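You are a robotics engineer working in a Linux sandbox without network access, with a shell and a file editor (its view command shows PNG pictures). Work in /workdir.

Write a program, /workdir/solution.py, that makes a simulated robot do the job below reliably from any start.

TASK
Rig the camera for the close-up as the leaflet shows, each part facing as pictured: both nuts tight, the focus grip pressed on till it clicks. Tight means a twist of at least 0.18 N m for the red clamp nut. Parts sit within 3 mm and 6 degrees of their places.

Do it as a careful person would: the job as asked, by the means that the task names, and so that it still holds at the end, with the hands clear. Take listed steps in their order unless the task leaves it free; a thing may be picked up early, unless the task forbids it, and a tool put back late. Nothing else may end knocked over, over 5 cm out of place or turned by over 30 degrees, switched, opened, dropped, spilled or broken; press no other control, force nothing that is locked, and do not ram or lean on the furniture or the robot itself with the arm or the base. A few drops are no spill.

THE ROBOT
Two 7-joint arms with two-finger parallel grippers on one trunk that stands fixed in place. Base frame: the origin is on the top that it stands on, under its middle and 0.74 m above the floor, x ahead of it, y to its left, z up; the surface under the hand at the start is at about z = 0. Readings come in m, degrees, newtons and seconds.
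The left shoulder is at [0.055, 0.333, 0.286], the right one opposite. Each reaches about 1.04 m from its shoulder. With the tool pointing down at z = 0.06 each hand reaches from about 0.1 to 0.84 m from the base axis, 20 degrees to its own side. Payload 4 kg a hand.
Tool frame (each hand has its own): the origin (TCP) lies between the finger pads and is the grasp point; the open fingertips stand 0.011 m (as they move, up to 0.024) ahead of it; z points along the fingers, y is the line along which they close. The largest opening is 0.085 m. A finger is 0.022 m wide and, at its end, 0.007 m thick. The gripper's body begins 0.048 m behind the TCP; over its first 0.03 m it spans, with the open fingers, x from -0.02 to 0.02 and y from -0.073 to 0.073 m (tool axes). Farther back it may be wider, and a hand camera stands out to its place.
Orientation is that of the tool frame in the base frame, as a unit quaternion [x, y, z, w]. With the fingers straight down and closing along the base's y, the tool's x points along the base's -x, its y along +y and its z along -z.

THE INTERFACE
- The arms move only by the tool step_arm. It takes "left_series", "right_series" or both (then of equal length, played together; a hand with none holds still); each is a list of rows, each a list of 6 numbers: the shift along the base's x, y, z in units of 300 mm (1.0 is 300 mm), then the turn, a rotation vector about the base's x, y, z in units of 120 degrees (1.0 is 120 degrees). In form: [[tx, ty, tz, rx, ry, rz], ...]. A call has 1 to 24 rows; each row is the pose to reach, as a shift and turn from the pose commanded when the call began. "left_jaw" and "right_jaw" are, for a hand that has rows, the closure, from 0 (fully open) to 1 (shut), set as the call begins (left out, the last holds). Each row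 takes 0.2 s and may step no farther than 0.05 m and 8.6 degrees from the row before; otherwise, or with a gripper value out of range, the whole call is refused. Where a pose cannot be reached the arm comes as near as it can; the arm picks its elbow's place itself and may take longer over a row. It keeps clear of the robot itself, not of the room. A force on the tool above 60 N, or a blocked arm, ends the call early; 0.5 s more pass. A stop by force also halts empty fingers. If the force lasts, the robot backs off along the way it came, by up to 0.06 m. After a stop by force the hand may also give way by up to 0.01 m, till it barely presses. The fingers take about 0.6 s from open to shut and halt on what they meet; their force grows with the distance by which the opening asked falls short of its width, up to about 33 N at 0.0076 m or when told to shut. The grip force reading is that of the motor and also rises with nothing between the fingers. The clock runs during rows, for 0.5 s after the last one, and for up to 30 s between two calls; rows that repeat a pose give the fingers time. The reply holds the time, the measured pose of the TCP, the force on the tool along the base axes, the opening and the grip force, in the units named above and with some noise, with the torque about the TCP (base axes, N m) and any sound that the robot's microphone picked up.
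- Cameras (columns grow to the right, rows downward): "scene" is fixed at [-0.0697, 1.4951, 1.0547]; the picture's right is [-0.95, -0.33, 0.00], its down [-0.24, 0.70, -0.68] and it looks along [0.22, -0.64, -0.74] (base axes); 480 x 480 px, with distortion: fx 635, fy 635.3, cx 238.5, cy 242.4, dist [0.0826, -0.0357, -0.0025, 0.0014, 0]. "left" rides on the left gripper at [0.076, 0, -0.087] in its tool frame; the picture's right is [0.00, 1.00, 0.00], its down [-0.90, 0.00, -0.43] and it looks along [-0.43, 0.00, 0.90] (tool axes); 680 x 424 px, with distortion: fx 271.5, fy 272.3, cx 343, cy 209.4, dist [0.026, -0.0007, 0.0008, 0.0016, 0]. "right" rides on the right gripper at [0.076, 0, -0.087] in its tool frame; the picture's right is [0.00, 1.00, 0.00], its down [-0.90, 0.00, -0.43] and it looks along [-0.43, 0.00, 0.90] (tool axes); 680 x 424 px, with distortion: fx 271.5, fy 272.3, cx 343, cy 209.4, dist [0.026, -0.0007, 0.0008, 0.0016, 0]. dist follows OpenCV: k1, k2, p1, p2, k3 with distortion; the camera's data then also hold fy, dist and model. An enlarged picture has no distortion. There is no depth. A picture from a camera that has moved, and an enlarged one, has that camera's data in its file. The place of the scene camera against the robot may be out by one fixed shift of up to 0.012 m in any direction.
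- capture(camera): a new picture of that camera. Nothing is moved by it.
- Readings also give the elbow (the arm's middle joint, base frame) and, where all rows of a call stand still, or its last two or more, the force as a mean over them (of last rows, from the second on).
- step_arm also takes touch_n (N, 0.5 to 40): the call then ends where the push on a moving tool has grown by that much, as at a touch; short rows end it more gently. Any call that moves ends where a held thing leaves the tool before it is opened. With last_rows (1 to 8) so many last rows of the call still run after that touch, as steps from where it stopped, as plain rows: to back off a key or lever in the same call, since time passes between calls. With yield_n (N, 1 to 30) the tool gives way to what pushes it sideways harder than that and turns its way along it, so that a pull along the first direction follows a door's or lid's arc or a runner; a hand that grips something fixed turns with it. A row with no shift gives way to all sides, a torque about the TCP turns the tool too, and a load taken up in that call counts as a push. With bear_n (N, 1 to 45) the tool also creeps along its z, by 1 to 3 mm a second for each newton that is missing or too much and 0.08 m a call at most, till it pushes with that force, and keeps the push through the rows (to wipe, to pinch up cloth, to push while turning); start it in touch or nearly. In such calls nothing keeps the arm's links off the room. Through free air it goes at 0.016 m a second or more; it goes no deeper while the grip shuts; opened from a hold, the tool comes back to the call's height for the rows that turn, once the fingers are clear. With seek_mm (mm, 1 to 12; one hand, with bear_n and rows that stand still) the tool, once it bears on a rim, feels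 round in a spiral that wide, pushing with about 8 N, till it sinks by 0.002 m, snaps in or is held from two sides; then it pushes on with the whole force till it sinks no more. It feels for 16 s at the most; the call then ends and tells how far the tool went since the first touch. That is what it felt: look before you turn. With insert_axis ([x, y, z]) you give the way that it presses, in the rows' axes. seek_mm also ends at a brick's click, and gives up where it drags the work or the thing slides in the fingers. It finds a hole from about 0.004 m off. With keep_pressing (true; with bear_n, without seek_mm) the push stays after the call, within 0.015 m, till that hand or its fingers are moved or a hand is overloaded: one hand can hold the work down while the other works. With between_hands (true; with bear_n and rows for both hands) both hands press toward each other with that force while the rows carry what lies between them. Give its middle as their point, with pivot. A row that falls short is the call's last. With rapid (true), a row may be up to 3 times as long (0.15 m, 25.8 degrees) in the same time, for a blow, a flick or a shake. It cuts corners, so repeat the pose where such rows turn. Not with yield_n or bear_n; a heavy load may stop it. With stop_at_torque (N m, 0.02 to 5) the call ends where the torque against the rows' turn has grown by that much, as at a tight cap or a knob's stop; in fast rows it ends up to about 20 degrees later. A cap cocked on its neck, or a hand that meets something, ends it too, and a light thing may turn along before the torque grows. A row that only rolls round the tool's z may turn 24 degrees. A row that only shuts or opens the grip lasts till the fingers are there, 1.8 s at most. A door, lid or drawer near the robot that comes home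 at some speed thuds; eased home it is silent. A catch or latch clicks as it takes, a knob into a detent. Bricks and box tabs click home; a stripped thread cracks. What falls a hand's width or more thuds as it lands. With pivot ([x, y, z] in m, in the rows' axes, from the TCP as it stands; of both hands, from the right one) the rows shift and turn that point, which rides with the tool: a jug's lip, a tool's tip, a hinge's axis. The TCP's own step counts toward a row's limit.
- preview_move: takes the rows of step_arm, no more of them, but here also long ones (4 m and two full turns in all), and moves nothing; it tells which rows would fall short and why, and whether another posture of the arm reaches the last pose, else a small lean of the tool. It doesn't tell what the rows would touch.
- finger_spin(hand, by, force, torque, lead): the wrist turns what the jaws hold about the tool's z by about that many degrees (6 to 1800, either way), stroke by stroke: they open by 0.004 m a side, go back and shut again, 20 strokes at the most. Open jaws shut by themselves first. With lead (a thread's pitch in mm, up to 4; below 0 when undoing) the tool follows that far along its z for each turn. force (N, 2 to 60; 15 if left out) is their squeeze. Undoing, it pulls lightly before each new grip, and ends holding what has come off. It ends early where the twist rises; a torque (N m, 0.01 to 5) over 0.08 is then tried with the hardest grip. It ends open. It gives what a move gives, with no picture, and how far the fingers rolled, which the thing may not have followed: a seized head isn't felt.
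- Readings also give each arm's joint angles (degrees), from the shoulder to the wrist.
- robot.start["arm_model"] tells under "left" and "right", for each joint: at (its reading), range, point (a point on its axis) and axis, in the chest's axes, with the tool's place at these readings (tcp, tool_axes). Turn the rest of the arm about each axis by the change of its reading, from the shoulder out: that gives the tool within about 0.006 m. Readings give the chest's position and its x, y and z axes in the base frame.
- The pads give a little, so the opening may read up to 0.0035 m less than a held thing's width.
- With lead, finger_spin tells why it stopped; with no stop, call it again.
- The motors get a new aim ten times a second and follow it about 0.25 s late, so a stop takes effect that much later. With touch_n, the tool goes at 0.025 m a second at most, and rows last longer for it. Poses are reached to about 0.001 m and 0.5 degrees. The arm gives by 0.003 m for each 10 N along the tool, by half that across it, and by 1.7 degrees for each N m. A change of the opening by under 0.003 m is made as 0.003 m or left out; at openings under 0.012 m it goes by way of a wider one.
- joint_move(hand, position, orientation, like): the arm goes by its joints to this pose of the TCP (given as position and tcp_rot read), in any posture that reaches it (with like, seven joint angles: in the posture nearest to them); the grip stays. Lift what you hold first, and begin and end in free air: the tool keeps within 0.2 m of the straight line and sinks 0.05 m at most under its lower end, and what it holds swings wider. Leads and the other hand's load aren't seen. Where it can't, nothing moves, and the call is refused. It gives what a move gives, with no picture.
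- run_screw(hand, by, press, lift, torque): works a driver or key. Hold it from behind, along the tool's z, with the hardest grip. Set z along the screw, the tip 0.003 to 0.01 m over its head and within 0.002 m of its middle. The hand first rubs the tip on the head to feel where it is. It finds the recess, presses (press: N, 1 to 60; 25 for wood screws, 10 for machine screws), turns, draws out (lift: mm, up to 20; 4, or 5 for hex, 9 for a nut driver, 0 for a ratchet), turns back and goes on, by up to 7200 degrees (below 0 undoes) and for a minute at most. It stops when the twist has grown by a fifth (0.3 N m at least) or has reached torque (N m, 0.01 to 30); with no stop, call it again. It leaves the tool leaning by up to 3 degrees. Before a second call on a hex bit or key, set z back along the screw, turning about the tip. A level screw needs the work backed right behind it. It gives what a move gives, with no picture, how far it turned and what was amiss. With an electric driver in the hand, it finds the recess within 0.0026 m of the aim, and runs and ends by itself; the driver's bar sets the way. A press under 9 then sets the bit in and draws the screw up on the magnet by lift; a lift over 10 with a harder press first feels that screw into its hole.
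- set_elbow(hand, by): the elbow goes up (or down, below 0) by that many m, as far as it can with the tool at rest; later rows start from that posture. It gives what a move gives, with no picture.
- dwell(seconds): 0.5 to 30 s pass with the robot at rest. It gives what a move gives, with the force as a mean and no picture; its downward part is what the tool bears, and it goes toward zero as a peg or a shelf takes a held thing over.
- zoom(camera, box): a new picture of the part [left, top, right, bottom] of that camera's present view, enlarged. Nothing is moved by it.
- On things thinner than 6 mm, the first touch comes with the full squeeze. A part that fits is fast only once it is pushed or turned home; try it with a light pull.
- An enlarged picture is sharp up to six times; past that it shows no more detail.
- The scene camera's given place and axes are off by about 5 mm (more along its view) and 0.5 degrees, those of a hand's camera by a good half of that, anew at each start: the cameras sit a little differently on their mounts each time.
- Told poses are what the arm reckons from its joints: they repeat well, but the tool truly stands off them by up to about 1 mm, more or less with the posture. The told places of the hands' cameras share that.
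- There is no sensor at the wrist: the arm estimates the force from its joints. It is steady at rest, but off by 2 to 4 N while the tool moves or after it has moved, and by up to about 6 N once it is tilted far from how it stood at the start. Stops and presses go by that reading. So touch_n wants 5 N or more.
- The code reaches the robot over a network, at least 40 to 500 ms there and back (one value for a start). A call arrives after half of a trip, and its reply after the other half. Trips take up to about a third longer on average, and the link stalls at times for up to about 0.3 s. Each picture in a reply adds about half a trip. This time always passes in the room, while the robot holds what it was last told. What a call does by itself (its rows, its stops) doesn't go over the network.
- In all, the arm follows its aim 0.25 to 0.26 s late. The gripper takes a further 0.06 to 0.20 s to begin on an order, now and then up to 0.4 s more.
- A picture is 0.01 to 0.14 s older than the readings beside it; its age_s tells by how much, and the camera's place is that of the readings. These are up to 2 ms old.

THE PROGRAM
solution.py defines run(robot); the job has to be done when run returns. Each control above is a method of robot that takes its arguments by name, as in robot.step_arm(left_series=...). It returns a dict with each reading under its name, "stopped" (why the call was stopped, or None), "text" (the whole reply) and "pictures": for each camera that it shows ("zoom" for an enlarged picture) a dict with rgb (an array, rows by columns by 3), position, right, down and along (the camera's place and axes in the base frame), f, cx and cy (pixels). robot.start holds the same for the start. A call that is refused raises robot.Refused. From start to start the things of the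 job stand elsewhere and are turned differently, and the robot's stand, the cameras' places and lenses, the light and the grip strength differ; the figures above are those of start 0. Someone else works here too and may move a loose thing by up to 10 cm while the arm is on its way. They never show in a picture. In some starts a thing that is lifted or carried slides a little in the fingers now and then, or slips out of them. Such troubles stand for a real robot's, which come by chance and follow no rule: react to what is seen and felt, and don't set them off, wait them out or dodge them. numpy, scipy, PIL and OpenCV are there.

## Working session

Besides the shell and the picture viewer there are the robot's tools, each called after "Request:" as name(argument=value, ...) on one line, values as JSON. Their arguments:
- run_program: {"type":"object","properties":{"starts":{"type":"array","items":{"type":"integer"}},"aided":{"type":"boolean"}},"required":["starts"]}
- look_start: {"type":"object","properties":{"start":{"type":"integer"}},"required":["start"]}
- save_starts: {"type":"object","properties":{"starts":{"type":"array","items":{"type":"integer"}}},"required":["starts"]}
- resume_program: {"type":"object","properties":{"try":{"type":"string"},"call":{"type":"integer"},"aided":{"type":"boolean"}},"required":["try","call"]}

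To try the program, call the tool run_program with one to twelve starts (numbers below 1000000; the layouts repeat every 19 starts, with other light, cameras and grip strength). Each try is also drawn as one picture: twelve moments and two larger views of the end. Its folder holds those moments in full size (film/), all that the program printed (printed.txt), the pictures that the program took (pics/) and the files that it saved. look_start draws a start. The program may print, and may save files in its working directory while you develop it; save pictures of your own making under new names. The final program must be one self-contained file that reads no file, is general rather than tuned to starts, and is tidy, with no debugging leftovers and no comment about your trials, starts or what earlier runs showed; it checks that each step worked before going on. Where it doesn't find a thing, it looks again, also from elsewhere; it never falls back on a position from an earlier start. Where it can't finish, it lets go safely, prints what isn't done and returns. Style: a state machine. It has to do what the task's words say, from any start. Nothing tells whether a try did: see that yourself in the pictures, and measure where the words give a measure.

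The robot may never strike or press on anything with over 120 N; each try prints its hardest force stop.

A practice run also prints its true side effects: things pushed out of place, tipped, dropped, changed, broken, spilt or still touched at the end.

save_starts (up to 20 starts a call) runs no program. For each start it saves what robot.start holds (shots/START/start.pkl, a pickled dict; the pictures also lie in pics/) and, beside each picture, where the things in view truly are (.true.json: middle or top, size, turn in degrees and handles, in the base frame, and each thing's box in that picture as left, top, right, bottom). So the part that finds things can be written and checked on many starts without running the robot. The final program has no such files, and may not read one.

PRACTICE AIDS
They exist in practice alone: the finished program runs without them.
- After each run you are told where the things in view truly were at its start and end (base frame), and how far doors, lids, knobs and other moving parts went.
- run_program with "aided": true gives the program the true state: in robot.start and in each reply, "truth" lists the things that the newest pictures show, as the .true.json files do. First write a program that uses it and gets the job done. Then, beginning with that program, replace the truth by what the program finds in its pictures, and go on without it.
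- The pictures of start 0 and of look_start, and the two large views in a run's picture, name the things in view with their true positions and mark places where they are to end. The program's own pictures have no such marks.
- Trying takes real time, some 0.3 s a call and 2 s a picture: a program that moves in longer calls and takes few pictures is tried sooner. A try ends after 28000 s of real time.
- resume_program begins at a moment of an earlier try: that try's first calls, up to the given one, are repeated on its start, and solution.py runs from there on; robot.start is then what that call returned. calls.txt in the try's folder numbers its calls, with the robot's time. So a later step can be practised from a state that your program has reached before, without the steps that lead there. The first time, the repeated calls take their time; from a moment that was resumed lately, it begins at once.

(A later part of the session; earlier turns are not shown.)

```bash
cd /workdir; cat w/src/20_parts.py
```

```text
# ---------------------------------------------------------------- the kit (all sizes in mm)
# The sled's x runs from the camera toward the hood; its focus block is on the -y side.

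def span(sign, a, b):
    return sorted((sign * a, sign * b))


def tenon(x, y, z):
    return [box(x, y, (z[0], z[1] - 2), METAL), box(x, y, (z[1] - 2, z[1]), METAL, (1.2, 1.2))]


def opening(x, y, top):
    return box(x, y, (top - 1, top + 0.05), HOLE)


def socket(x, y):
    return box(both(x / 2), both(y / 2), (-0.05, 1), HOLE)


def bore(radius, bottom, top):
    return drum(2, (0, 0), radius, (bottom - 0.05, top + 0.05), HOLE, sides=16)


def pin(middle, radius, z):
    return [drum(2, middle, radius, (z[0], z[1] - 1), METAL, sides=12),
            drum(2, middle, radius, (z[1] - 1, z[1]), METAL, radius - 1, sides=12)]


def sled_shape():
    solids = [box(both(154.5), both(50), (0, 15), DARK), box((1, 39), (-85.7, -49), (0, 29.7), DARK),
              *pin((20, -68), 4.1, (29.7, 42.3)), box((26, 40.2), both(12), (15, 53.4), METAL),
              box((62, 98.2), both(19), (15, 37.8), METAL), *tenon((71.9, 88.2), both(12.1), (37.8, 47.2)),
              box((-83.1, -17), both(19), (15, 39.8), METAL), *tenon((-70.2, -29.8), both(8.1), (39.8, 52.3))]
    for end in (-1, 1):
        saddle = span(end, 123, 147.3)
        solids += [box(span(end, 147.3, 154.2), both(50), (15, 45.9), METAL), box(saddle, both(50), (15, 22.3), METAL),
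                   *pin((end * STUD, 0), 3, (34.2, 64.2))]
        for y in (both(22), (38, 50), (-50, -38)):
            solids += [box(saddle, y, (22.3, 31.2), METAL), box(saddle, y, (31.2, 34.2), METAL, (0, 1.9))]
    return Shape(solids, 0.7)


def camera_shape():
    solids = [box(both(35), both(29), (0, 71.8), DARK), opening((-31.1, -8.9), both(19.1), 71.8),
              opening((-3.2, 2.1), both(12.6), 71.8), *tenon((14.9, 27.1), both(12.1), (71.8, 81)),
              box((35, 46.1), both(29.1), (8.6, 12.6), METAL), box((-28, 8), (-29.05, -28), (45, 65), SCREEN),
              socket(41.4, 17.2)]
    for side in (-1, 1):
        solids += [box((35, 46.1), span(side, 25.6, 29.1), (12.6, 50), METAL),
                   box((39.8, 46.1), span(side, 19.6, 25.6), (12.6, 50), METAL)]
    return Shape(solids, 0.9)


def floodlight_shape():
    solids = [box(both(14), both(27), (0, 46), TEAL), box((14, 22.8), both(27), (0, 7), TEAL), socket(11, 11)]
    for side in (-1, 1):
        solids += [box((14, 22.8), span(side, 22.6, 27), (7, 46), TEAL),
                   box((19.2, 22.8), span(side, 19, 22.6), (7, 46), TEAL)]
    return Shape(solids, 0.7)


def lens_shape():
    rings = [(25, -31.1, -28, METAL), (19.1, -28, -20, CHROME), (24, -20, 24, DARK), (24, 24, 27.2, YELLOW),
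             (24, 27.2, 32, DARK)]
    return Shape([drum(0, (0, 0), radius, (a, b), tint, sides=32) for radius, a, b, tint in rings])


def hood_shape():
    slots = [opening(span(side, 8.3, 15.7), both(31), 78) for side in (-1, 1)]
    return plain(48, 76, 78, DARK, 1.0, *slots, box(both(24.05), both(23.5), (21.5, 65.7), HOLE), socket(17.3, 25.2))


def filter_shape(tint):
    sides = [box(both(3), span(side, 22.4, 30), (7.6, 51.6), tint) for side in (-1, 1)]
    return Shape([*sides, *(box(both(3), both(30), z, tint) for z in ((0, 7.6), (51.6, 85)))], 0.5)


def bar_shape():
    tenons = [solid for y in (-60, 0, 60) for solid in tenon(both(5), (y - 5, y + 5), (14, 25.2))]
    return plain(26, 156, 14, METAL, 0.4, *tenons, socket(13.2, 25.2))


def microphone_shape():
    return plain(24.2, 24.2, 18, DARK, 1.3, socket(11, 11), drum(0, (0, 29), 9, (-30, -4.3), CHROME),
                 drum(0, (0, 29), 12, (-4.3, 28.5), PURPLE), drum(0, (0, 29), 12, (28.5, 34), PURPLE, 8))


def card_rack_shape():
    cuts = (-80, -63.6, -56.4, -23.6, -16.4, 17.2, 22.8, 57.2, 62.8, 80)
    return Shape([box(both(80), both(33), (0, 4), SLATE)]
                 + [box(cuts[i:i + 2], both(33), (4, 19.7), SLATE) for i in range(0, 10, 2)], 0.3)


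def sloped(foot, top, half, height, tint):
    """A solid whose extent in x changes from foot to top."""
    return box(foot, both(half), (0, 0), tint)[0], box(top, both(half), (height, height), tint)[0], tint


def trunk_shape():
    pole = drum(2, (0, 0), 19, (110, 0), DARK, sides=8)[0], drum(2, (-170, 0), 24, (800, 0), DARK, sides=8)[0], DARK
    return Shape([drum(2, (0, 0), 46, (0, 55), DARK, sides=12), drum(2, (0, 0), 36, (55, 92), DARK, sides=12),
                  box((-110, 73), both(27), (92, 122), DARK), pole])


def plain(x, y, height, tint, fillet, *extras):
    return Shape([box(both(x / 2), both(y / 2), (0, height), tint), *extras], fillet)


STUD = 134.7
SHAPES = {
    'sled': sled_shape(),
    'rod': Shape([drum(0, (0, 0), 7.4, both(146), DARK)]),
    'clamp': plain(24, 90, 12, METAL, 0.3, bore(3.7, 0, 12)),
    'nut': Shape([drum(2, (0, 0), 8, (0, 5), RED), drum(2, (0, 0), 14.3, (5, 18.2), RED), bore(3.2, 0, 18.2)], 0.5),
    'grip': Shape([drum(2, (0, 0), 15.6, (0, 20.4), WHITE), bore(4.3, 0, 1)]),
    'camera': camera_shape(),
    'lens': lens_shape(),
    'cartridge': plain(4.1, 24, 36, BLUE, 0.1),
    'battery': plain(21, 37, 50, YELLOW, 0.3),
    'hood': hood_shape(),
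    'green': filter_shape(GREEN),
    'orange': filter_shape(ORANGE),
    'bar': bar_shape(),
    'floodlight': floodlight_shape(),
    'microphone': microphone_shape(),
    'monitor': plain(68, 22, 52, DARK, 1.6, box(both(30), (-11.05, -10), (5, 47), SCREEN), socket(11, 11)),
    'diffuser': plain(4.2, 44, 60, WHITE, 0.1),
    'card rack': card_rack_shape(),
    'rod rack': Shape([box(span(end, 92, 108.2), both(40.3), (0, 11.6), SLATE) for end in (-1, 1)]
                      + [box(both(92), both(5.9), (0, 4.2), SLATE)], 0.3),
    'leaflet': Shape([sloped((0, 3), (149, 152), 210, 262, WHITE)]),
    'leaflet stand': Shape([sloped((0, 193), (149, 155), 211, 264, WHITE)]),
    'trunk': trunk_shape(),
    'column': Shape([drum(2, (0, 0), 48, (0, 190), WHITE, sides=16), drum(2, (0, 0), 62, (190, 340), WHITE, sides=16)]),
}


@dataclass(frozen=True)
class Hold:
    """A way to grip a part: closing along its y (across 0) or its x (across 90), with sizes in mm."""
    across: float
    width: float
    height: float
    spot: tuple = (0, 0)
    cost: float = 0.0


@dataclass(frozen=True)
class Clasp:
    """A way to grip a part that has fallen: the axis to close along, the width there and the pads' middle (mm)."""
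    axis: int
    width: float
    middle: tuple


def clasps(middle, *widths):
    """Clasps about one point along x, y and z, where a width is given."""
    return tuple(Clasp(axis, width, middle) for axis, width in enumerate(widths) if width)


@dataclass(frozen=True)
class Kind:
    """How a part is told apart and handled; heights are in mm.

    period: its look repeats every so many degrees about z (0 for a round one)
    proof: the least score that counts as having found it
    holds: how it is held for fitting, with the height of the fingertips
    rest: its origin's height where it lies ready
    guide: how far above its seat the guides begin
    drop: how far above its seat it is let go
    pitch: how far the hand may lean while fitting it
    falls: the turns, as rotation vectors in degrees, that it may lie in after a fall
    clasps: how it is held to roll it upright again, or to take it from where it has fallen
    """
    period: int
    proof: float
    holds: tuple = ()
    rest: float = 0.0
    guide: float = 0.0
    drop: float = 0.0
    pitch: float = 36.0
    falls: tuple = ()
    clasps: tuple = ()


STANDING, INVERTED = (0, 0, 0), (0, 180, 0)
ON_FRONT, ON_BACK, ON_LEFT, ON_RIGHT = (0, 90, 0), (0, -90, 0), (-90, 0, 0), (90, 0, 0)
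SIDES = (ON_FRONT, ON_BACK, ON_LEFT, ON_RIGHT)


def card(thickness, width, height, exposed, guide, proof):
    holds = (Hold(90, thickness, height - exposed), Hold(0, width, height - exposed, cost=6))
    spare = clasps((0, 0, height - 5.8), 0, width) + clasps((0, 0, height / 2), 0, width, height * (height < 80))
    return Kind(180, proof, holds, rest=4, guide=guide, falls=(ON_FRONT,), clasps=spare)


KINDS = {
    'sled': Kind(360, 0.33),
    'card rack': Kind(180, 0.3),
    'rod rack': Kind(180, 0.33),
    'rod': Kind(180, 0.5, (Hold(0, 14.8, -4.5, (-2, 0)), *(Hold(0, 14.8, -4.5, (x, 0), 4) for x in both(30))),
                rest=13.6, guide=24, pitch=24, clasps=clasps((-60, 0, 0), 0, 14.8) + clasps((60, 0, 0), 0, 14.8)),
    'camera': Kind(360, 0.35, (Hold(0, 58, 42, (-1, 0)), Hold(0, 58, 56, (-1, 0), 0.6), Hold(90, 70, 56, cost=2)),
                   guide=13, falls=(*SIDES, (0, -170, 0)),
                   clasps=clasps((0, 0, 36), 0, 58) + clasps((0, 0, 62), 70) + clasps((5, 0, 36), 0, 0, 71.8)),
    'hood': Kind(180, 0.45, (Hold(90, 48, 65), Hold(0, 76, 52, cost=0.4), Hold(90, 48, 45, cost=0.1)),
                 guide=10, falls=(ON_FRONT, ON_LEFT, INVERTED), clasps=clasps((0, 0, 39), 48, 76, 78)),
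    'lens': Kind(360, 0.35, (Hold(0, 48, -9, (2, 0)),), rest=24.7, guide=60, falls=(ON_FRONT, ON_BACK),
                 clasps=clasps((2, 0, 0), 0, 48) + clasps((0.45, 0, 0), 63.1)),
    'bar': Kind(180, 0.35, (Hold(90, 26, 3, (0, 27)), Hold(90, 26, 3, (0, -27))), guide=10, pitch=24,
                falls=(ON_FRONT, INVERTED), clasps=clasps((0, 45, 7), 26) + clasps((0, -45, 7), 26)),
    'floodlight': Kind(360, 0.3, (Hold(0, 54, 22, (1, 0)), Hold(90, 36.8, 26, (4.4, 0), 2)), guide=12, drop=0.7,
                       falls=(*SIDES, INVERTED), clasps=clasps((0, 0, 23), 0, 54, 46) + clasps((4.4, 21, 23), 36.8)
                       + clasps((4.4, -21, 23), 36.8)),
    'battery': Kind(180, 0.4, (Hold(0, 37, 35), Hold(90, 21, 30, cost=1)),
                    guide=31, falls=(ON_FRONT, ON_LEFT), clasps=clasps((0, 0, 25), 21, 37, 50)),
    'microphone': Kind(360, 0.38, (Hold(0, 24, 9),), guide=12, drop=0.4, falls=(ON_LEFT, ON_RIGHT, (0, 44, 0), (0, -48, 0)),
                       clasps=clasps((2, 0, 29), 64) + clasps((6, 0, 29), 0, 24) + clasps((0, 0, 9), 24.2, 24.2)
                       + clasps((3, 0, 20.5), 0, 0, 41)),
    'monitor': Kind(360, 0.45, (Hold(0, 22, 28), Hold(90, 68, 28, cost=0.6)), guide=12, drop=0.7,
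                    falls=(*SIDES, INVERTED), clasps=clasps((0, 0, 26), 68, 22, 52)),
    'clamp': Kind(180, 0.42, (Hold(90, 24, 2), *(Hold(90, 24, 4.5, (0, y), 0.1 + abs(y) / 16) for y in (0, 32, -32))),
                  guide=27, drop=5.8, pitch=0, falls=(ON_FRONT,), clasps=clasps((0, 0, 6), 24)),
    'grip': Kind(0, 0.42, (Hold(0, 31, 5),),
                 guide=13, drop=1.5, pitch=0, falls=(ON_FRONT, INVERTED), clasps=clasps((0, 0, 10.2), 0, 31, 20.4)),
    'nut': Kind(0, 0.4, (Hold(0, 28.6, 6.5),), guide=15, drop=5, pitch=0, falls=(ON_FRONT, INVERTED),
                clasps=clasps((0, 0, 11.6), 0, 28.6) + clasps((0, 0, 9.1), 0, 0, 18.2)),
    'green': card(6, 60, 85, 16, 66, 0.3),
    'orange': card(6, 60, 85, 16, 66, 0.33),
    'cartridge': card(4.1, 24, 36, 15, 17, 0.23),
    'diffuser': card(4.2, 44, 60, 16, 40, 0.26),
}
CARDS = ('green', 'orange', 'cartridge', 'diffuser')
STOREY = 0.045


def lying(kind, spin):
    """A part's pose on the bare table, turned by a rotation vector, with its middle over the origin."""
    return SHAPES[kind].grounded(turn(spin, 1) @ shift(-SHAPES[kind].middle))


def twins(kind, frame):
    """The poses in which a part looks the same as in this one."""
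    return [frame @ pose(yaw=yaw) for yaw in range(0, 360, KINDS[kind].period or 360)]


@lru_cache(maxsize=None)
def leanings(kind):
    """Poses of a part that leans on other things or lies on top of them, with its middle over the origin."""
    shape, period = SHAPES[kind], KINDS[kind].period
    step = min(math.degrees(0.012 / shape.radius), 22)
    tilts = np.linspace(0, 180, 2 * round(90 / step) + 1)
    if kind in ('rod', 'lens'):
        spins = [(0, tilt - 90, 0) for tilt in tilts]
    else:
        counts = np.maximum(np.round(period * np.sin(np.radians(tilts)) / step), 1)
        spins = [pose(yaw=period * i / count)[:3, 1] * tilt for tilt, count in zip(tilts, counts) for i in np.arange(count)]
    poses = [lying(kind, spin) for spin in spins]
    return [raised(at, lift) for at in poses for lift in np.arange(0, STOREY, 0.011) if apply(at, shape.middle)[2] + lift < 0.066]


# The leaflet's steps in their order: the part, what it sits on, and where in that thing's frame.
LEAFLET = [
    ('rod', 'sled', (0, 30, 29.8)), ('rod', 'sled', (0, -30, 29.8)),
    ('clamp', 'sled', (-134.5, 0, 37.3)), ('clamp', 'sled', (134.5, 0, 37.3)),
    ('nut', 'sled', (-STUD, 0, 49.3)), ('nut', 'sled', (STUD, 0, 49.3)), ('grip', 'sled', (20, -68, 30)),
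    ('camera', 'sled', (-50, 0, 39.8)),
    ('lens', 'camera', (66.9, 0, 37.6)),
    ('cartridge', 'camera', (-0.55, 0, 55.8)), ('battery', 'camera', (-20, 0, 41.8)),
    ('hood', 'sled', (80, 0, 37.8)),
    ('orange', 'hood', (-12, 0, 13)), ('green', 'hood', (12, 0, 13)),
    ('bar', 'camera', (21, 0, 71.8)),
    ('microphone', 'bar', (0, 0, 14)), ('floodlight', 'bar', (0, 60, 14)), ('monitor', 'bar', (0, -60, 14)),
    ('diffuser', 'floodlight', (16.6, 0, 7)),
]
```

```bash
cd /workdir; cat w/src/30_vision.py
```

```text
# ---------------------------------------------------------------- pictures and fitting

HUES = {RED: (2, 14, 0.4), YELLOW: (55, 22, 0.2), TEAL: (182, 16, 0.25), PURPLE: (286, 18, 0.25),
        GREEN: (128, 28, 0.25), ORANGE: (25, 14, 0.4), BLUE: (220, 14, 0.35), SLATE: (214, 16, 0.13)}
TABLE_POINTS = np.stack(np.meshgrid(np.arange(0, 0.52, 0.012), np.arange(-0.6, 1.1, 0.012), [0]), -1).reshape(-1, 3)


def slack(x, y, z, *degrees):
    """How freely a fit may shift (mm) and turn a thing."""
    return np.r_[np.array([x, y, z]) * MM, np.radians(degrees)]


ON_TABLE = slack(30, 30, 0.2, 0.06, 0.06, 29)
ASKEW = slack(6, 6, 10, 8, 8, 8)


def ramp(values, zero, one):
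    return np.clip((values - zero) / (one - zero), 0, 1)


def likeness(colours, tint):
    """How well colours (rows by columns by 3, relative to the table's grey) suit a tint, from 0 to 1."""
    hue, saturation, value = np.moveaxis(cv2.cvtColor(colours.astype(np.float32), cv2.COLOR_RGB2HSV), -1, 0)
    saturation = saturation * value / (value + 0.1)
    if tint in HUES:
        middle, spread, least = HUES[tint]
        return ramp(np.abs(wrap(hue - middle)), spread * 1.4, spread * 0.7) * ramp(saturation, least * 0.6, least * 1.2)
    if tint == SCREEN:
        return ramp(value, 0.5, 0.8)
    zero, one = {DARK: (0.95, 0.6), HOLE: (0.9, 0.5), METAL: (0.7, 1.3), WHITE: (0.9, 1.3), CHROME: (0, 1.2)}[tint]
    return ramp(value, zero, one) * ramp(saturation, 0.32, 0.18)


def sample(image, pixels):
    return cv2.remap(image, pixels.astype(np.float32), None, cv2.INTER_LINEAR, borderMode=cv2.BORDER_CONSTANT)


def structure(image, blur):
    """The colour structure tensor (xx, xy, yy) of an image, relative to its local brightness."""
    image = cv2.GaussianBlur(image.astype(np.float32), (0, 0), blur)
    level = cv2.blur(cv2.blur(image.mean(2), (15, 15)), (15, 15))[..., None] + 25
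    gx, gy = (cv2.Sobel(image, cv2.CV_32F, dx, 1 - dx) * ((blur + 0.6) / 8) / level for dx in (1, 0))
    third = np.full((1, 3), 1 / 3, np.float32)
    return np.dstack([cv2.transform(product, third) for product in (gx * gx, gx * gy, gy * gy)])


def edge_strength(tensor, nx, ny):
    """How strong an edge with this normal is, less what points the other way."""
    xx, xy, yy = np.moveaxis(tensor, -1, 0)
    across = xx * (nx * nx) + xy * (2 * nx * ny) + yy * (ny * ny)
    return np.sqrt(np.maximum(across, 0)) - 1.5 * np.sqrt(np.maximum(xx + yy - across, 0))


class View:
    """An undistorted picture with the poses of its camera (x right, y down, z along the view) and of the tool."""

    def __init__(self, rgb, frame, f, cx, cy, blockers=(), tool=None):
        self.rgb, self.frame, self.f, self.centre, self.tool = rgb, frame, f, np.array([cx, cy]), tool
        self.size = np.array(rgb.shape[1::-1])
        self.blockers = list(blockers)
        self.tensors = {}

    @property
    def eye(self):
        return self.frame[:3, 3]

    @cached_property
    def grey(self):
        """The table's colour in this picture."""
        points = TABLE_POINTS[self.sees(TABLE_POINTS)]
        colours = sample(self.rgb, self.project(points)[None])[0] if len(points) else np.zeros((0, 3))
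        colours = colours[(np.ptp(colours, axis=1) < 0.3 * colours.max(1)) & (colours.min(1) > 70)]
        return np.median(colours, 0).astype(np.float32) if len(colours) > 8 else np.full(3, 150, np.float32)

    @cached_property
    def open_area(self):
        """A coarse mask (one cell for 4 x 4 pixels) of what no blocker hides."""
        pixels = np.stack(np.meshgrid(*(np.arange(1.5, n, 4) for n in self.size)), -1)
        rays, free = self.rays(pixels.reshape(-1, 2)), np.ones(pixels.shape[:2], bool)
        for shape, frame in self.blockers:
            free &= np.isinf(shape.cast(apply(inverse(frame), self.eye), rays @ frame[:3, :3])[0]).reshape(free.shape)
        return cv2.erode(np.float32(free), np.ones((3, 3)), borderValue=0)

    def project(self, points):
        local = (points - self.eye) @ self.frame[:3, :3]
        return local[..., :2] / np.maximum(local[..., 2:], 1e-6) * self.f + self.centre

    def rays(self, pixels):
        local = (np.asarray(pixels, float) - self.centre) / self.f
        return unit(np.concatenate([local, np.ones_like(local[..., :1])], -1) @ self.frame[:3, :3].T)

    def inside(self, pixels, margin=2):
        return ((pixels > margin) & (pixels < self.size - 1 - margin)).all(-1)

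    def sees(self, points, others=()):
        """Which points are in the picture and not behind a blocker or one of the (shape, pose) pairs."""
        seen = self.inside(self.project(points))
        seen[seen] = ~hidden(self.eye, points[seen], self.blockers + list(others))
        return seen

    def tensor(self, blur):
        if blur not in self.tensors:
            self.tensors[blur] = structure(self.rgb, blur)
        return self.tensors[blur]


def hidden(eye, points, solids):
    """Which points lie behind one of the (shape, pose) pairs as seen from the eye."""
    result = np.zeros(len(points), bool)
    if not len(points):
        return result
    rays, distance = unit(points - eye), np.linalg.norm(points - eye, axis=1)
    for shape, frame in solids:
        toward = apply(frame, shape.middle) - eye
        if toward @ toward - (rays @ toward).max() ** 2 < shape.radius ** 2:
            result |= shape.cast(apply(inverse(frame), eye), rays @ frame[:3, :3])[0] < distance - 0.6 * MM
    return result


@dataclass
class Edges:
    """Model edge points in one view and the picture's edges near each; offsets are in metres."""
    view: View
    points: np.ndarray
    normals: np.ndarray
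    offsets: np.ndarray
    weights: np.ndarray
    pixel: float
    spacing: float

    @property
    def matched(self):
        tolerance = max(1.2 * self.pixel, 0.45 * MM)
        return np.minimum((self.weights * (np.abs(self.offsets) < tolerance)).max(1) * 2, 1)


def find_edges(view, shape, frame, reach, others=()):
    if not view.inside(view.project(apply(frame, np.vstack([shape.corners, shape.middle]))), -60).any():
        return None
    pixel = np.linalg.norm(apply(frame, shape.middle) - view.eye) / view.f
    spacing = max(2.5 * pixel, shape.radius / 70)
    points, along = shape.outline(apply(inverse(frame), view.eye), spacing)
    points, along = apply(frame, points), along @ frame[:3, :3].T
    seen = view.sees(points, others)
    points, along = points[seen], along[seen]
    if not len(points):
        return None
    normals = unit(np.cross(along, points - view.eye))
    pixels = view.project(points)
    tangent = unit(view.project(points + along * MM) - pixels)
    across = tangent[:, ::-1] * [1, -1]
    per_metre = ((view.project(points + normals * MM) - pixels) * across).sum(1) / MM
    blur = 1.6 if reach > 14 * pixel else 0.8
    half = int(min(max(reach / pixel, 4), 90) / blur) + 1
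    steps = np.arange(-half, half + 1) * blur
    line = pixels[:, None] + across[:, None] * steps[None, :, None]
    strength = np.mean([edge_strength(sample(view.tensor(blur), line + tangent[:, None] * k * blur),
                                      across[:, :1], across[:, 1:]) for k in (-2, 0, 2)], axis=0)
    before, at, after = strength[:, :-2], strength[:, 1:-1], strength[:, 2:]
    peak = (at > before) & (at >= after) & (at > 0.006)
    fine = (before - after) / (2 * np.minimum(before - 2 * at + after, -1e-9))
    weights = np.where(peak, at ** 2 / (at ** 2 + 0.03 ** 2) + np.minimum(at, 0.3), 0)
    offsets = (steps[1:-1] + np.where(peak, fine, 0) * blur) / per_metre[:, None]
    best = np.argsort(-weights, axis=1)[:, :6]
    return Edges(view, points, normals, *(np.take_along_axis(v, best, 1) for v in (offsets, weights)), pixel, spacing)


def solve_edges(found, slopes, prior_slopes, prior_gaps, reach):
    """The parameter step that lays the model edges on the picture's, matching ever more strictly."""
    slopes = np.vstack(slopes)
    offsets, weights = (np.vstack([getattr(e, key) for e in found]) for key in ('offsets', 'weights'))
    floor = np.concatenate([np.full(len(e.points), max(0.8 * e.pixel, 0.22 * MM)) for e in found])
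    step = np.zeros(slopes.shape[1])
    for spread in np.geomspace(reach / 2, max(reach / 8, 0.2 * MM), 8):
        sigma = np.maximum(spread, floor)
        gaps = offsets - (slopes @ step)[:, None]
        match = weights * np.exp(-0.5 * (gaps / sigma[:, None]) ** 2)
        match /= match.sum(1, keepdims=True) + 0.15
        trust = 1 / (6 * floor) ** 2
        normal = (slopes.T * (match.sum(1) * trust)) @ slopes + prior_slopes.T @ prior_slopes
        step = np.linalg.solve(normal, slopes.T @ ((match * offsets).sum(1) * trust) + prior_slopes.T @ prior_gaps)
    return step


def shrinking(reach):
    """Ever smaller search distances, ending near a millimetre."""
    return np.geomspace(reach, min(reach, 1.2 * MM), 2 + int(math.log2(max(reach / (2 * MM), 1))))


def slopes_about(edges, origin):
    return np.c_[edges.normals, np.cross(edges.points - origin, edges.normals)]


def edges_of(pieces, frame, views, reach, others):
    """The edges of a rigid set of (shape, pose within the frame) pieces, which may hide each other."""
    placed = [(shape, frame @ offset) for shape, offset in pieces]
    found = (find_edges(view, *piece, reach, placed[:i] + placed[i + 1:] + list(others))
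             for view in views for i, piece in enumerate(placed))
    return [edges for edges in found if edges]


def fit(pieces, start, views, reach, freedom=ON_TABLE, others=(), axes=np.eye(3)):
    """The pose that suits the pictures' edges; the freedom tells how far it may stray along and about the axes."""
    frame, prior = start, np.kron(np.eye(2), axes.T) / freedom[:, None]
    for distance in shrinking(reach):
        found = edges_of(pieces, frame, views, distance, others)
        if found:
            slopes = [slopes_about(e, frame[:3, 3]) for e in found]
            frame = nudged(frame, solve_edges(found, slopes, prior, prior @ difference(frame, start), distance))
    return frame


def calibrate(pieces, frame, views, correction, reach, others=()):
    """Fits a thing on the table and the camera's seat on the hand together, and corrects the views."""
    start = frame
    prior = np.diag(1 / np.r_[ON_TABLE, [2.5 * MM] * 3, [math.radians(0.35)] * 3])
    for distance in [reach, *shrinking(reach), 1.2 * MM]:
        found = edges_of(pieces, frame, views, distance, others)
        if not found:
            break
        slopes = [np.c_[slopes_about(e, frame[:3, 3]),
                        -slopes_about(e, e.view.eye) @ np.kron(np.eye(2), e.view.frame[:3, :3])] for e in found]
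        gaps = np.r_[difference(frame, start), difference(correction, np.eye(4))]
        step = solve_edges(found, slopes, prior, prior @ gaps, distance)
        frame, change = nudged(frame, step[:6]), nudged(np.eye(4), step[6:])
        correction = correction @ change
        for view in views:
            view.frame = view.frame @ change
    return frame, correction


def alone(shape):
    return [(shape, np.eye(4))]


@dataclass
class Verdict:
    """How well pictures bear out a pose: the shares of edges and colours found, and how much was in view.

    The evidence grows with each edge found and shrinks with each one missed, which tells look-alike poses apart.
    """
    edges: float = 0.0
    colours: float = 0.0
    extent: float = 0.0
    evidence: float = 0.0

    @property
    def score(self):
        return self.edges * (0.3 + 0.7 * self.colours) * self.extent / (self.extent + 0.1)


def judge(shape, frame, views, others=()):
    edges, colours, weights, extent, evidence = [], {}, [], 0.0, 0.0
    skin = apply(frame, shape.probe)
    for view in views:
        found = find_edges(view, shape, frame, MM, others)
        if found is None:
            continue
        rays = unit(skin - view.eye)
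        depth, face = shape.cast(apply(inverse(frame), view.eye), rays @ frame[:3, :3])
        front = np.abs(depth - np.linalg.norm(skin - view.eye, axis=1)) < MM
        seen = front & view.sees(skin, others)
        if not seen.any():
            continue
        share = seen.sum() / front.sum()
        extent += share
        edges.append(found.matched.mean())
        evidence += (found.matched - 0.35).sum() * found.spacing
        weights.append(share ** 2 / max(found.pixel, MM))
        observed, tints = sample(view.rgb, view.project(skin[seen])[None]) / view.grey, shape.tints[face[seen]]
        for tint in set(tints):
            colours.setdefault(tint, []).append(likeness(observed[:, tints == tint], tint)[0])
    if not edges:
        return Verdict()
    colours = [np.concatenate(values) for values in colours.values()]
    colour = np.average([c.mean() for c in colours], weights=[len(c) ** 0.5 for c in colours])
    return Verdict(np.average(edges, weights=weights), colour, extent, evidence * (0.3 + 0.7 * colour))


class Sweep:
    """Pictures laid over each other on level planes, where a thing's upper edges coincide at their height."""
    CELL, LAYER, BINS = 2.5 * MM, 4 * MM, 8

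    def __init__(self, views, low, high, border=0.09):
        self.views, self.pad = views, int(border / self.CELL) + 2
        self.origin = np.asarray(low[:2]) - self.pad * self.CELL
        count = ((np.asarray(high[:2]) - low[:2]) / self.CELL).astype(int) + 2 * self.pad
        self.grid = np.stack(np.meshgrid(*(np.arange(n) for n in count)), -1) * self.CELL + self.origin
        self.maps = {}

    def flattened(self, layer):
        """Each view's colours on the plane, with a weight for how well it sees each cell."""
        x, y = self.origin
        for view in self.views:
            plane = np.array([[self.CELL, 0, x], [0, self.CELL, y], [0, 0, layer * self.LAYER]])
            plane[:, 2] -= view.eye
            lens = np.array([[view.f, 0, view.centre[0]], [0, view.f, view.centre[1]], [0, 0, 1]])
            onto = lens @ view.frame[:3, :3].T @ plane
            flags, size = cv2.INTER_LINEAR | cv2.WARP_INVERSE_MAP, self.grid.shape[1::-1]
            coarse = np.array([[0.25, 0, -0.375], [0, 0.25, -0.375], [0, 0, 1]])
            weight = cv2.warpPerspective(view.open_area, coarse @ onto, size, flags=flags)
            offset = np.float32(self.grid - view.eye[:2])
            weight *= (offset @ view.frame[:2, 2] + plane[2, 2] * view.frame[2, 2] > 0)
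            weight /= (1 + (offset ** 2).sum(-1) / plane[2, 2] ** 2) ** 1.5
            if weight.any():
                yield cv2.warpPerspective(view.rgb, onto, size, flags=flags, borderMode=cv2.BORDER_REPLICATE), weight, view

    def prepare(self, layer, tints):
        tints = [tint for tint in tints if (layer, tint) not in self.maps]
        channels = [] if (layer, -1) in self.maps else list(range(-self.BINS, 0))
        if not tints + channels:
            return
        sums = {key: np.zeros(self.grid.shape[:2], np.float32) for key in tints + channels}
        total = np.full(self.grid.shape[:2], 0.1, np.float32)
        for image, weight, view in self.flattened(layer):
            total += weight
            for tint in tints:
                sums[tint] += likeness(image / view.grey, tint) * weight
            tensor = structure(image, 0.6) if channels else None
            for channel in channels:
                angle = channel * math.pi / self.BINS
                strength = np.maximum(edge_strength(tensor, math.cos(angle), math.sin(angle)), 0)
                sums[channel] += strength / (strength + 0.04) * weight
        for key, values in sums.items():
            levels = np.uint8(values / total * 255 + 0.5)
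            self.maps[layer, key] = cv2.dilate(levels, np.ones((3, 3))) if key < 0 else levels

    def tally(self, points, channels):
        """For each place of the origin, the mean of the maps under the points."""
        rows, columns = np.array(self.grid.shape[:2]) - 2 * self.pad
        total = np.zeros((rows, columns), np.uint32)
        cells = np.clip(np.round(points[:, :2] / self.CELL).astype(int) + self.pad, 0, 2 * self.pad)
        for (i, j), z, channel in zip(cells, points[:, 2], channels):
            total += self.maps[round(z / self.LAYER), channel][j:j + rows, i:i + columns]
        return np.float32(total) / (255 * len(points))

    def search(self, shape, resting, period, count):
        """The likeliest poses of a shape in a resting pose whose look repeats every `period` degrees."""
        above = apply(inverse(resting), UP * 6)
        rim, along = shape.outline(above, shape.radius / 12)
        rim, along = apply(resting, rim), along @ resting[:3, :3].T
        rim, along = rim[np.abs(along[:, 2]) < 0.7], along[np.abs(along[:, 2]) < 0.7]
        rays = unit(shape.probe - above)
        depth, face = shape.cast(above, rays)
        top = np.flatnonzero(np.abs(depth - np.linalg.norm(shape.probe - above, axis=1)) < MM)
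        top = top[::len(top) // 40 + 1]
        patches, tints = apply(resting, shape.probe[top]), shape.tints[face[top]]
        for layer in {round(z / self.LAYER) for z in np.r_[rim[:, 2], patches[:, 2]]}:
            self.prepare(layer, set(tints[np.round(patches[:, 2] / self.LAYER) == layer]))
        yaws = np.arange(0, period, min(15, math.degrees(2.2 * self.CELL / shape.radius)))
        best, best_yaw = 0, 0
        for yaw in yaws:
            spin = pose(yaw=yaw)
            bins = np.round((np.arctan2(along[:, 1], along[:, 0]) + math.radians(yaw + 90)) / math.pi * self.BINS)
            scores = (self.tally(apply(spin, rim), bins.astype(int) % self.BINS - self.BINS)
                      * (0.15 + self.tally(apply(spin, patches), tints)))
            best, best_yaw = np.maximum(best, scores), np.where(scores > best, yaw, best_yaw)
        peaks = np.argwhere(best == cv2.dilate(best, np.ones((9, 9))))
        peaks = peaks[np.argsort(-best[tuple(peaks.T)])[:count]]
        return [(float(best[j, i]), pose(*self.grid[j + self.pad, i + self.pad], 0, best_yaw[j, i]) @ resting)
                for j, i in peaks]
```

```bash
cd /workdir; cat w/src/50_arm.py; cat w/dbg.py; cat w/fake.py; cat w/build.sh; cat w/n.sh
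```

```text
# ---------------------------------------------------------------- the arms

UPPER_ARM, FOREARM, WRIST = 0.4208, 0.3143, 0.3095
FULL_OPENING = 0.0853
STRAIGHT_DOWN = np.diag([-1.0, 1.0, -1.0, 1.0])
TOUCHED = 'it touched something'


class Setback(Exception):
    """A step did not work out; the state machine decides what to try next."""


def fingertip(width):
    """How far the fingertips stand ahead of the TCP at an opening."""
    return math.sqrt(0.0571 ** 2 - (width / 2 - 0.005) ** 2) - 0.032


@lru_cache(maxsize=None)
def gripper_shape(millimetres, extra=0.0):
    """Fingers, links and palm at an opening; extra (mm) widens them for hiding parts of a picture."""
    inner, tip = millimetres / 2, fingertip(millimetres * MM) / MM
    solids = [box(both(20 + extra), both(40), (-100, -47), DARK)]
    for side in (-1, 1):
        def slab(half, corners):
            return (*(np.array([(x, side * y, z) for y, z in corners]) for x in both(half + extra)), DARK)
        near, far, end = inner - extra / 2, inner + 7.3 + extra, tip + 2 * extra
        solids += [slab(11, [(near, end), (far, end), (far, tip - 38), (near, tip - 38)]),
                   slab(9, [(inner + 7, tip - 9), (far + 2, tip - 9), (far + 3, tip - 38), (inner + 7, tip - 38)]),
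                   slab(19.5, [(inner + 1, end - 38), (inner + 13, end - 34), (inner + 32 + extra, end - 46),
                               (72 + extra, -90), (8, -100)])]
    return Shape(solids)


WRIST_SKIN = Shape([drum(2, (0, 0), 40, (-310, -90), DARK), box((-53, -30), both(20), (-128, -78), DARK),
                    box((38, 96), both(20), (-112, -68), DARK), box((35, 92), both(47), (-180, -130), DARK)]).skin(0.02)


@lru_cache(maxsize=None)
def hand_skin(millimetres, spacing):
    """Surface points of the whole hand: the pads first, then the rest."""
    points = gripper_shape(millimetres).skin(spacing)
    pads = points[:, 2] > fingertip(millimetres * MM) - 0.034
    rest = points[~pads]
    rest = rest[np.unique(np.round(rest / 0.009), axis=0, return_index=True)[1]]
    return points[pads], np.vstack([rest, WRIST_SKIN])


def tool_pose(position, yaw, lean=(0.0, 0.0)):
    """The tool pointing down at a yaw, then leaning about its own x and y (degrees)."""
    return pose(*position, yaw) @ STRAIGHT_DOWN @ turn([lean[0], lean[1], 0], 1)


def yaw_and_lean(tool):
    """The inverse of tool_pose for the orientation."""
    up = -tool[2, :3]
    axis = np.cross(up, UP)
    lean = unit(axis) * math.degrees(math.atan2(np.linalg.norm(axis), up[2]))
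    return yaw_of(tool @ turn(-lean, 1) @ STRAIGHT_DOWN), lean[:2]


class Arm:
    """One arm with its gripper and hand camera."""

    def __init__(self, link, side):
        self.link, self.side, self.sign = link, side, 1 if side == 'left' else -1
        self.shoulder = np.array(link.reply['chest position']) if 'chest position' in link.reply else UP * 0.2856
        base = link.robot.start['arm_model'][side]['point']
        self.shoulder = self.shoulder + [base[0][0], base[0][1], base[1][2]]
        self.lens = link.robot.start['pictures'][side]
        self.told_mount = inverse(self.tool) @ frame_of(self.lens)
        self.correction = np.eye(4)
        self.calibrated = False
        self.aim, self.samples = self.tool, 1

    def reading(self, name):
        return self.link.reply[f'{self.side}_{name}']

    @property
    def tool(self):
        frame = shift(self.reading('position'))
        frame[:3, :3] = Rotation.from_quat(self.reading('tcp_rot')).as_matrix()
        return frame

    @property
    def width(self):
        return self.reading('grip_width')

    @property
    def mount(self):
        return self.told_mount @ self.correction

    def posture(self, tool):
        """Joint angles and elbow with the elbow up, or None where the pose is out of reach."""
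        wrist = tool[:3, 3] - WRIST * tool[:3, 2] - self.shoulder
        cosine = (wrist @ wrist - UPPER_ARM ** 2 - FOREARM ** 2) / (2 * UPPER_ARM * FOREARM)
        if not -0.8 < cosine < 0.975:
            return None
        bend, bearing = math.acos(cosine), math.atan2(wrist[1], wrist[0])
        lift = (math.atan2(math.hypot(*wrist[:2]), wrist[2])
                - math.atan2(FOREARM * math.sin(bend), UPPER_ARM + FOREARM * cosine))
        out, aside = (np.array([math.cos(a), math.sin(a), 0]) for a in (bearing, bearing + math.pi / 2))
        forearm = out * math.sin(lift + bend) + UP * math.cos(lift + bend)
        under = out * math.cos(lift + bend) - UP * math.sin(lift + bend)
        hand = np.array([under, aside, forearm]) @ tool[:3, :3]
        joints = np.degrees([-self.sign * bearing, lift, 0, bend, self.sign * math.atan2(hand[1, 2], hand[0, 2]),
                             math.acos(np.clip(hand[2, 2], -1, 1)), self.sign * math.atan2(-hand[2, 1], hand[2, 0])])
        if not 12 < joints[5] < 113 or abs(joints[0]) > 150 or abs(joints[4]) > 100:
            return None
        return joints, self.shoulder + UPPER_ARM * (out * math.sin(lift) + UP * math.cos(lift))

    def links(self, tool):
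        """Points along the upper arm, forearm and hand, or None where the pose is out of reach."""
        posture = self.posture(tool)
        if posture is None:
            return None
        joints = [self.shoulder, posture[1], tool[:3, 3] - WRIST * tool[:3, 2], tool[:3, 3]]
        return np.vstack([np.linspace(a, b, 6) for a, b in zip(joints, joints[1:])])

    def polar(self, tool):
        """Radius and bearing from the shoulder, height, yaw and the two leans."""
        offset, (yaw, lean) = tool[:2, 3] - self.shoulder[:2], yaw_and_lean(tool)
        return np.r_[np.hypot(*offset), math.degrees(math.atan2(offset[1], offset[0])), tool[2, 3], yaw, lean]

    def at_polar(self, radius, bearing, height, yaw, *lean):
        place = apply(pose(*self.shoulder[:2], 0, bearing), (radius, 0, height))
        return tool_pose(place, yaw, lean or (0, 0))

    def swing(self, start, goal, bulge=0.0, pace=1.0):
        """Poses on an arc round the shoulder; the hand rolls the way that keeps its last joint within range."""
        first, last = self.polar(start), self.polar(goal)
        postures = [self.posture(at) for at in (start, goal)]
        rolls = [posture[0][6] if posture else self.sign * wrap(at[1] + 180 - at[3])
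                 for posture, at in zip(postures, (first, last))]
        present = self.reading('joint angles')[6]
        if abs(wrap(present - rolls[0])) < 90:
            rolls[0] = present - wrap(present - rolls[0])
        yaw = first[3] + last[1] - first[1] - self.sign * (rolls[1] - rolls[0])
        last[3] = yaw + wrap(last[3] - yaw)
        step = last - first
        length = np.linalg.norm([abs(step[0]) + 3.2 * abs(bulge), step[2],
                                 math.radians(step[1]) * (max(first[0], last[0]) + max(bulge, 0))])
        count = int(max(length / 0.044, np.linalg.norm(step[3:]) / 7.5) / pace) + 1
        return [self.at_polar(*(first + step * t + [bulge * math.sin(math.pi * t), 0, 0, 0, 0, 0]))
                for t in np.arange(1, count + 1) / count]

    def play(self, poses, width=None, **options):
        """Runs through the poses, one a row; gives why it stopped early, or None."""
        if width is not None:
            options[f'{self.side}_jaw'] = float(np.clip(1 - width / FULL_OPENING, 0, 1))
        for first in range(0, len(poses), 20):
            way = [self.aim] + poses[first:first + 20]
            steps = [difference(self.aim, goal) for goal in way[1:]]
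            rows = [np.r_[step[:3] / 0.3, np.degrees(step[3:]) / 120].tolist() for step in steps]
            reply = self.link.call('step_arm', **{f'{self.side}_series': rows}, **options)
            distance, angle = apart(self.tool, way[-1])
            if "row's line" in (reply['stopped'] or ''):
                passed = [self.aim] + [at for ends in zip(way, way[1:]) for at in between(*ends, 0.5 * MM)]
                self.aim = min(passed, key=lambda at: np.linalg.norm(at[:3, 3] - self.reading('position')))
                return TOUCHED
            if reply['stopped'] or 'out of reach' in reply['text']:
                self.forget_aim()
                if reply['stopped'] or distance > 6 * MM or angle > 4:
                    return reply['stopped'] or 'its pose is out of reach'
            elif np.linalg.norm(self.reading('wrist_force')) > 12:
                self.aim = way[-1]
            elif distance > 4 * MM or angle > 2:
                self.forget_aim()
            else:
                self.samples += 1
                self.aim = nudged(way[-1], difference(way[-1], self.tool) * max(1 / self.samples, 0.15))
        return None

    def forget_aim(self):
        """Rows count from the commanded pose; after a stop the measured pose is all that is known of it."""
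        self.aim, self.samples = self.tool, 1

    def set_width(self, width):
        return self.play([self.aim], width)

    def raise_elbow(self):
        posture = self.posture(self.tool)
        sag = posture[1][2] - self.reading('elbow')[2] if posture else 0.0
        if sag > 0.07:
            self.link.call('set_elbow', hand=self.side, by=float(sag))

    def is_twisted(self):
        """Whether the shoulder has drifted far out of the posture that plans are made for."""
        posture, joints = self.posture(self.tool), self.reading('joint angles')
        return abs(joints[2]) > 80 or bool(posture) and abs(joints[0] - posture[0][0]) > 70

    def untwist(self):
        posture = self.posture(self.tool)
        if posture:
            self.link.call('joint_move', hand=self.side, position=list(self.reading('position')),
                           orientation=list(self.reading('tcp_rot')), like=posture[0].tolist())
            self.forget_aim()

    def look(self, points=None, margin=0.0):
        """A picture enlarged on the given points, or of the whole view."""
        size = np.array(self.lens['rgb'].shape[1::-1])
        low, high = np.zeros(2), size
        if points is not None:
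            wide = View(self.lens['rgb'], self.tool @ self.mount, self.lens['f'], self.lens['cx'], self.lens['cy'])
            pixels = np.clip(wide.project(points), 0, size)
            pad = margin * wide.f / np.linalg.norm(points.mean(0) - wide.eye) + 4
            low, high = np.maximum(pixels.min(0) - pad, 0), np.minimum(pixels.max(0) + pad, size)
            half = size / 2 * np.clip(((high - low) / size).max(), 0.2, 1)
            middle = np.clip((low + high) / 2, half, size - half)
            low, high = middle - half, middle + half
        picture = self.link.call('zoom', camera=self.side, box=[int(round(v)) for v in (*low, *high)])['pictures']['zoom']
        tool = frame_of(picture) @ inverse(self.told_mount)
        return View(picture['rgb'], tool @ self.mount, picture['f'], picture['cx'], picture['cy'],
                    [(gripper_shape(round(self.width / MM), 1.5), tool)], tool)


def between(start, goal, pace):
    """Evenly spaced poses on the straight way to the goal."""
    step = difference(start, goal)
    count = max(1, math.ceil(max(np.linalg.norm(step[:3]) / pace, math.degrees(np.linalg.norm(step[3:])) / 7)))
    return [nudged(start, step * (i + 1) / count) for i in range(count)]


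def frame_of(picture):
    frame = shift(picture['position'])
    frame[:3, :3] = Rotation.from_matrix(np.c_[picture['right'], picture['down'], picture['along']]).as_matrix()
    return frame


class Link:
    """The robot, its latest reply and the sounds that it has heard."""

    def __init__(self, robot):
        self.robot, self.reply, self.heard = robot, robot.start, ''

    def call(self, name, **arguments):
        try:
            reply = getattr(self.robot, name)(**arguments)
        except self.robot.Refused as refusal:
            raise Setback(f'{name} was refused: {refusal}') from None
        self.reply = {**self.reply, **reply}
        self.heard += reply['text'].partition('heard:')[2].partition('\n')[0]
        return reply


# ---- development harness (not part of the final program)
import os, pickle, time, re, traceback, resource, builtins
np.set_printoptions(precision=1, suppress=True, linewidth=200)
JOB = None
START = int(re.findall(r'start(\d+)', os.getcwd())[-1])
COUNT = dict(calls=0, looks=0)
def brief(t): return ' | '.join(l for l in t.split('\n') if not re.match(r'(left_|right_|chest|time_s)', l) and 'joints allow' not in l)
def note(*a):
    def f(v):
        if isinstance(v, Verdict): return f'[e{v.edges:.2f} c{v.colours:.2f} x{v.extent:.1f} s{v.score:.2f}]'
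        if isinstance(v, (float, np.floating)): return f'{v:.3f}' if abs(v) > .1 else f'{v:.4f}'
        if isinstance(v, tuple): return '(' + ' '.join(f(x) for x in v) + ')'
        if isinstance(v, str): return brief(v)
        return re.sub(r'\s+', ' ', str(v))
    with open('notes.txt', 'a') as o: builtins.print(f"  c{COUNT['calls']} v{COUNT['looks']}", *map(f, a), file=o)
def print(*a, **k):
    note('!!', *a); builtins.print(f"c{COUNT['calls']} s{JOB.step}", *[str(x)[:110] for x in a], flush=True)
_call = Link.call
def call(self, name, **k):
    r = _call(self, name, **k); COUNT['calls'] += 1
    with open('log.txt', 'a') as f:
        sd = JOB.arm.side
        f.write(f"{COUNT['calls']} t={self.reply['time_s']} {STATE[0]} {name} { {a: (len(b) if 'series' in a else round(b, 2) if isinstance(b, float) else b) for a, b in k.items()} } p={self.reply[sd+'_position']} F={self.reply[sd+'_wrist_force']} w={self.reply[sd+'_grip_width']} q={self.reply[sd+'_joint angles']} {brief(r['text']) if name != 'zoom' else ''}\n")
    if 'heard' in r['text']: note('HEARD', STATE[0], r['text'])
    return r
Link.call = call
_look = Pilot.look
def look(self, *a, **k):
    v = _look(self, *a, **k); COUNT['looks'] += 1
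    os.makedirs('my', exist_ok=True); n = f"my/{COUNT['looks']:03d}"
    cv2.imwrite(n + '.png', v.rgb[..., ::-1])
    th = self.bench.things
    pickle.dump((v.frame, v.f, v.centre, [v.tool], dict(width=self.arm.width, side=self.arm.side, corr=self.arm.correction, held=self.held,
        part=th.index(self.part) if self.part in th else None, things=[(t.kind, t.frame, th.index(t.host) if t.host in th else None) for t in th],
        stands=[f for _, f in self.bench.stands], fallen=set(self.bench.fallen), state=STATE[0], step=self.step, truth=self.link.reply.get('truth'))), open(n + '.pkl', 'wb'))
    return v
Pilot.look = look
STATE = ['']
def traced(name):
    f = getattr(Job, name)
    def g(self):
        STATE[0] = name
        if name == 'inspect':
            m = self.move
            note(f"== t={self.link.reply['time_s']:.0f} step {self.step} {m.part.kind} {m.arm.side} l{180-tilt_of(m.part.frame@m.grasp.tool):.0f}/{180-tilt_of(m.goal@m.grasp.tool):.0f} tilt {tilt_of(m.part.frame):.0f}/{tilt_of(m.goal):.0f} w{m.grasp.width*1e3:.0f} open {m.entry.opening*1e3:.0f}/{m.exit.opening*1e3:.0f} cost {m.cost:.1f} {'' if m.host else 'STAGE'}")
        return f(self)
    g.__name__ = name
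    setattr(Job, name, g)
_carry = Job.carry
def carry(self):
    where = DROPS.get(START, {}).get(self.step)
    if where is not None and self.move.host:
        del DROPS[START][self.step]
        goal = self.seat_tool(max(self.mouth() + 0.02, self.bench.top_of(self.bench.sled, self.part) + 0.015 - self.move.goal[2, 3] - self.part.shape.low[2]))
        poses = self.planner.route(self.arm, self.arm.aim, goal, self.arm.width, self.obstacles(), self.load())
        n = max(2, int(len(poses) * where))
        self.follow(poses[:n])
        self.arm.play(poses[n:n + 2] or [self.arm.aim], min(self.arm.width + 0.012, FULL_OPENING))
        self.arm.set_width(0)
        raise Setback('TEST DROP of the ' + self.part.kind)
    return _carry(self)
Job.carry = carry
for n in ('survey', 'choose', 'search', 'look_round', 'inspect', 'grasp', 'carry', 'align', 'insert', 'settle', 'retry', 'tighten', 'press', 'release', 'verify', 'examine', 'recover', 'review', 'finish'):
    if hasattr(Job, n): traced(n)
_cal = Pilot.calibrate_on
def cal(self, thing, *a):
    _cal(self, thing, *a); note('calibrated', self.arm.side, thing.kind, difference(np.eye(4), self.arm.correction) * 1e3, thing.frame[:3, 3] * 1e3, yaw_of(thing.frame))
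Pilot.calibrate_on = cal
def run(robot):
    global JOB
    JOB = Job(robot)
    for s in range(len(LEAFLET)):
        if START in STEPS and s not in STEPS[START]: JOB.fitted[s] = Thing('nut', np.eye(4))
    t = time.process_time()
    try: JOB.run()
    except Exception: note(traceback.format_exc()); builtins.print(traceback.format_exc()[-500:])
    builtins.print('END', JOB.link.reply['time_s'], COUNT, 'cpu', round(time.process_time() - t), 'MB', resource.getrusage(resource.RUSAGE_SELF).ru_maxrss // 1024)
STEPS, DROPS = {}, {}
exec(open('/workdir/w/t_plan.py').read().split("for s in map(int")[0])
exec(open('/workdir/w/show.py').read().split("if __name__")[0].split('\n',1)[1])
LOG=[]
def note(*a): LOG.append(a)
def fv(v): return f'e{v.edges:.2f} c{v.colours:.2f} x{v.extent:.1f} s{v.score:.2f}'
def job(run,n):
    """A Job as it stood at view n of a run."""
    v=view(run,n); s=int(run.split('start')[1])%19
    j=Job(Rob(s)); b0=bench(s); b=j.bench
    b.cells,b.bare,b.clutter=b0.cells,b0.bare,b0.clutter
    T=[Thing(k,f) for k,f,h in v.d['things']]
    for _ in range(4):
        for t,(k,f,h) in zip(T,v.d['things']):
            if h is not None: t.put(f,T[h])
    b.things=T; b.stands=[(SHAPES['leaflet stand'],f) for f in v.d['stands']]; b.fallen=set(v.d.get('fallen',()))
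    j.part=T[v.d['part']] if v.d['part'] is not None else None; j.held=v.d['held']; j.step=v.d['step']
    j.planner.rests={a:j.rest_pose(a) for a in j.arms}
    for a in j.arms: setpose(a,j.planner.rests[a])
    j.arm=j.arms[v.d['side']=='right']; setpose(j.arm,v.tool); j.link.reply[j.arm.side+'_grip_width']=v.d['width']; j.v=v
    return j
def views(run,*ns):
    out=[view(run,n) for n in ns]
    for v in out: v.blockers+=Bench([(.06,.33),(.06,-.33)]).robot
    return out
#!/bin/bash
# usage: build.sh [extra files...]
cd /workdir
cat w/src/*.py "$@" > solution.py
python3 -c "import ast;ast.parse(open('solution.py').read())"
#!/bin/bash
# usage: n.sh RUN fromcall tocall [grep -v pattern]
awk -v a=$2 -v b=$3 '{c=substr($1,2)+0; if(c>=a&&c<=b)print}' /workdir/runs/$1/notes.txt | sed -E 's/^  //; s/stopped in row ([0-9]+) \((left|right) hand\): the force on the tool changed[^[]*/touch@\1 /; s/stopped: the twist.*/TWIST/; s/\[ /[/g; s/ \]/]/g; s/-0\.([] ])/0\1/g; s/([0-9])\.([] ])/\1\2/g' | grep -Ev "${4:-XXXX}" | cut -c1-170
```

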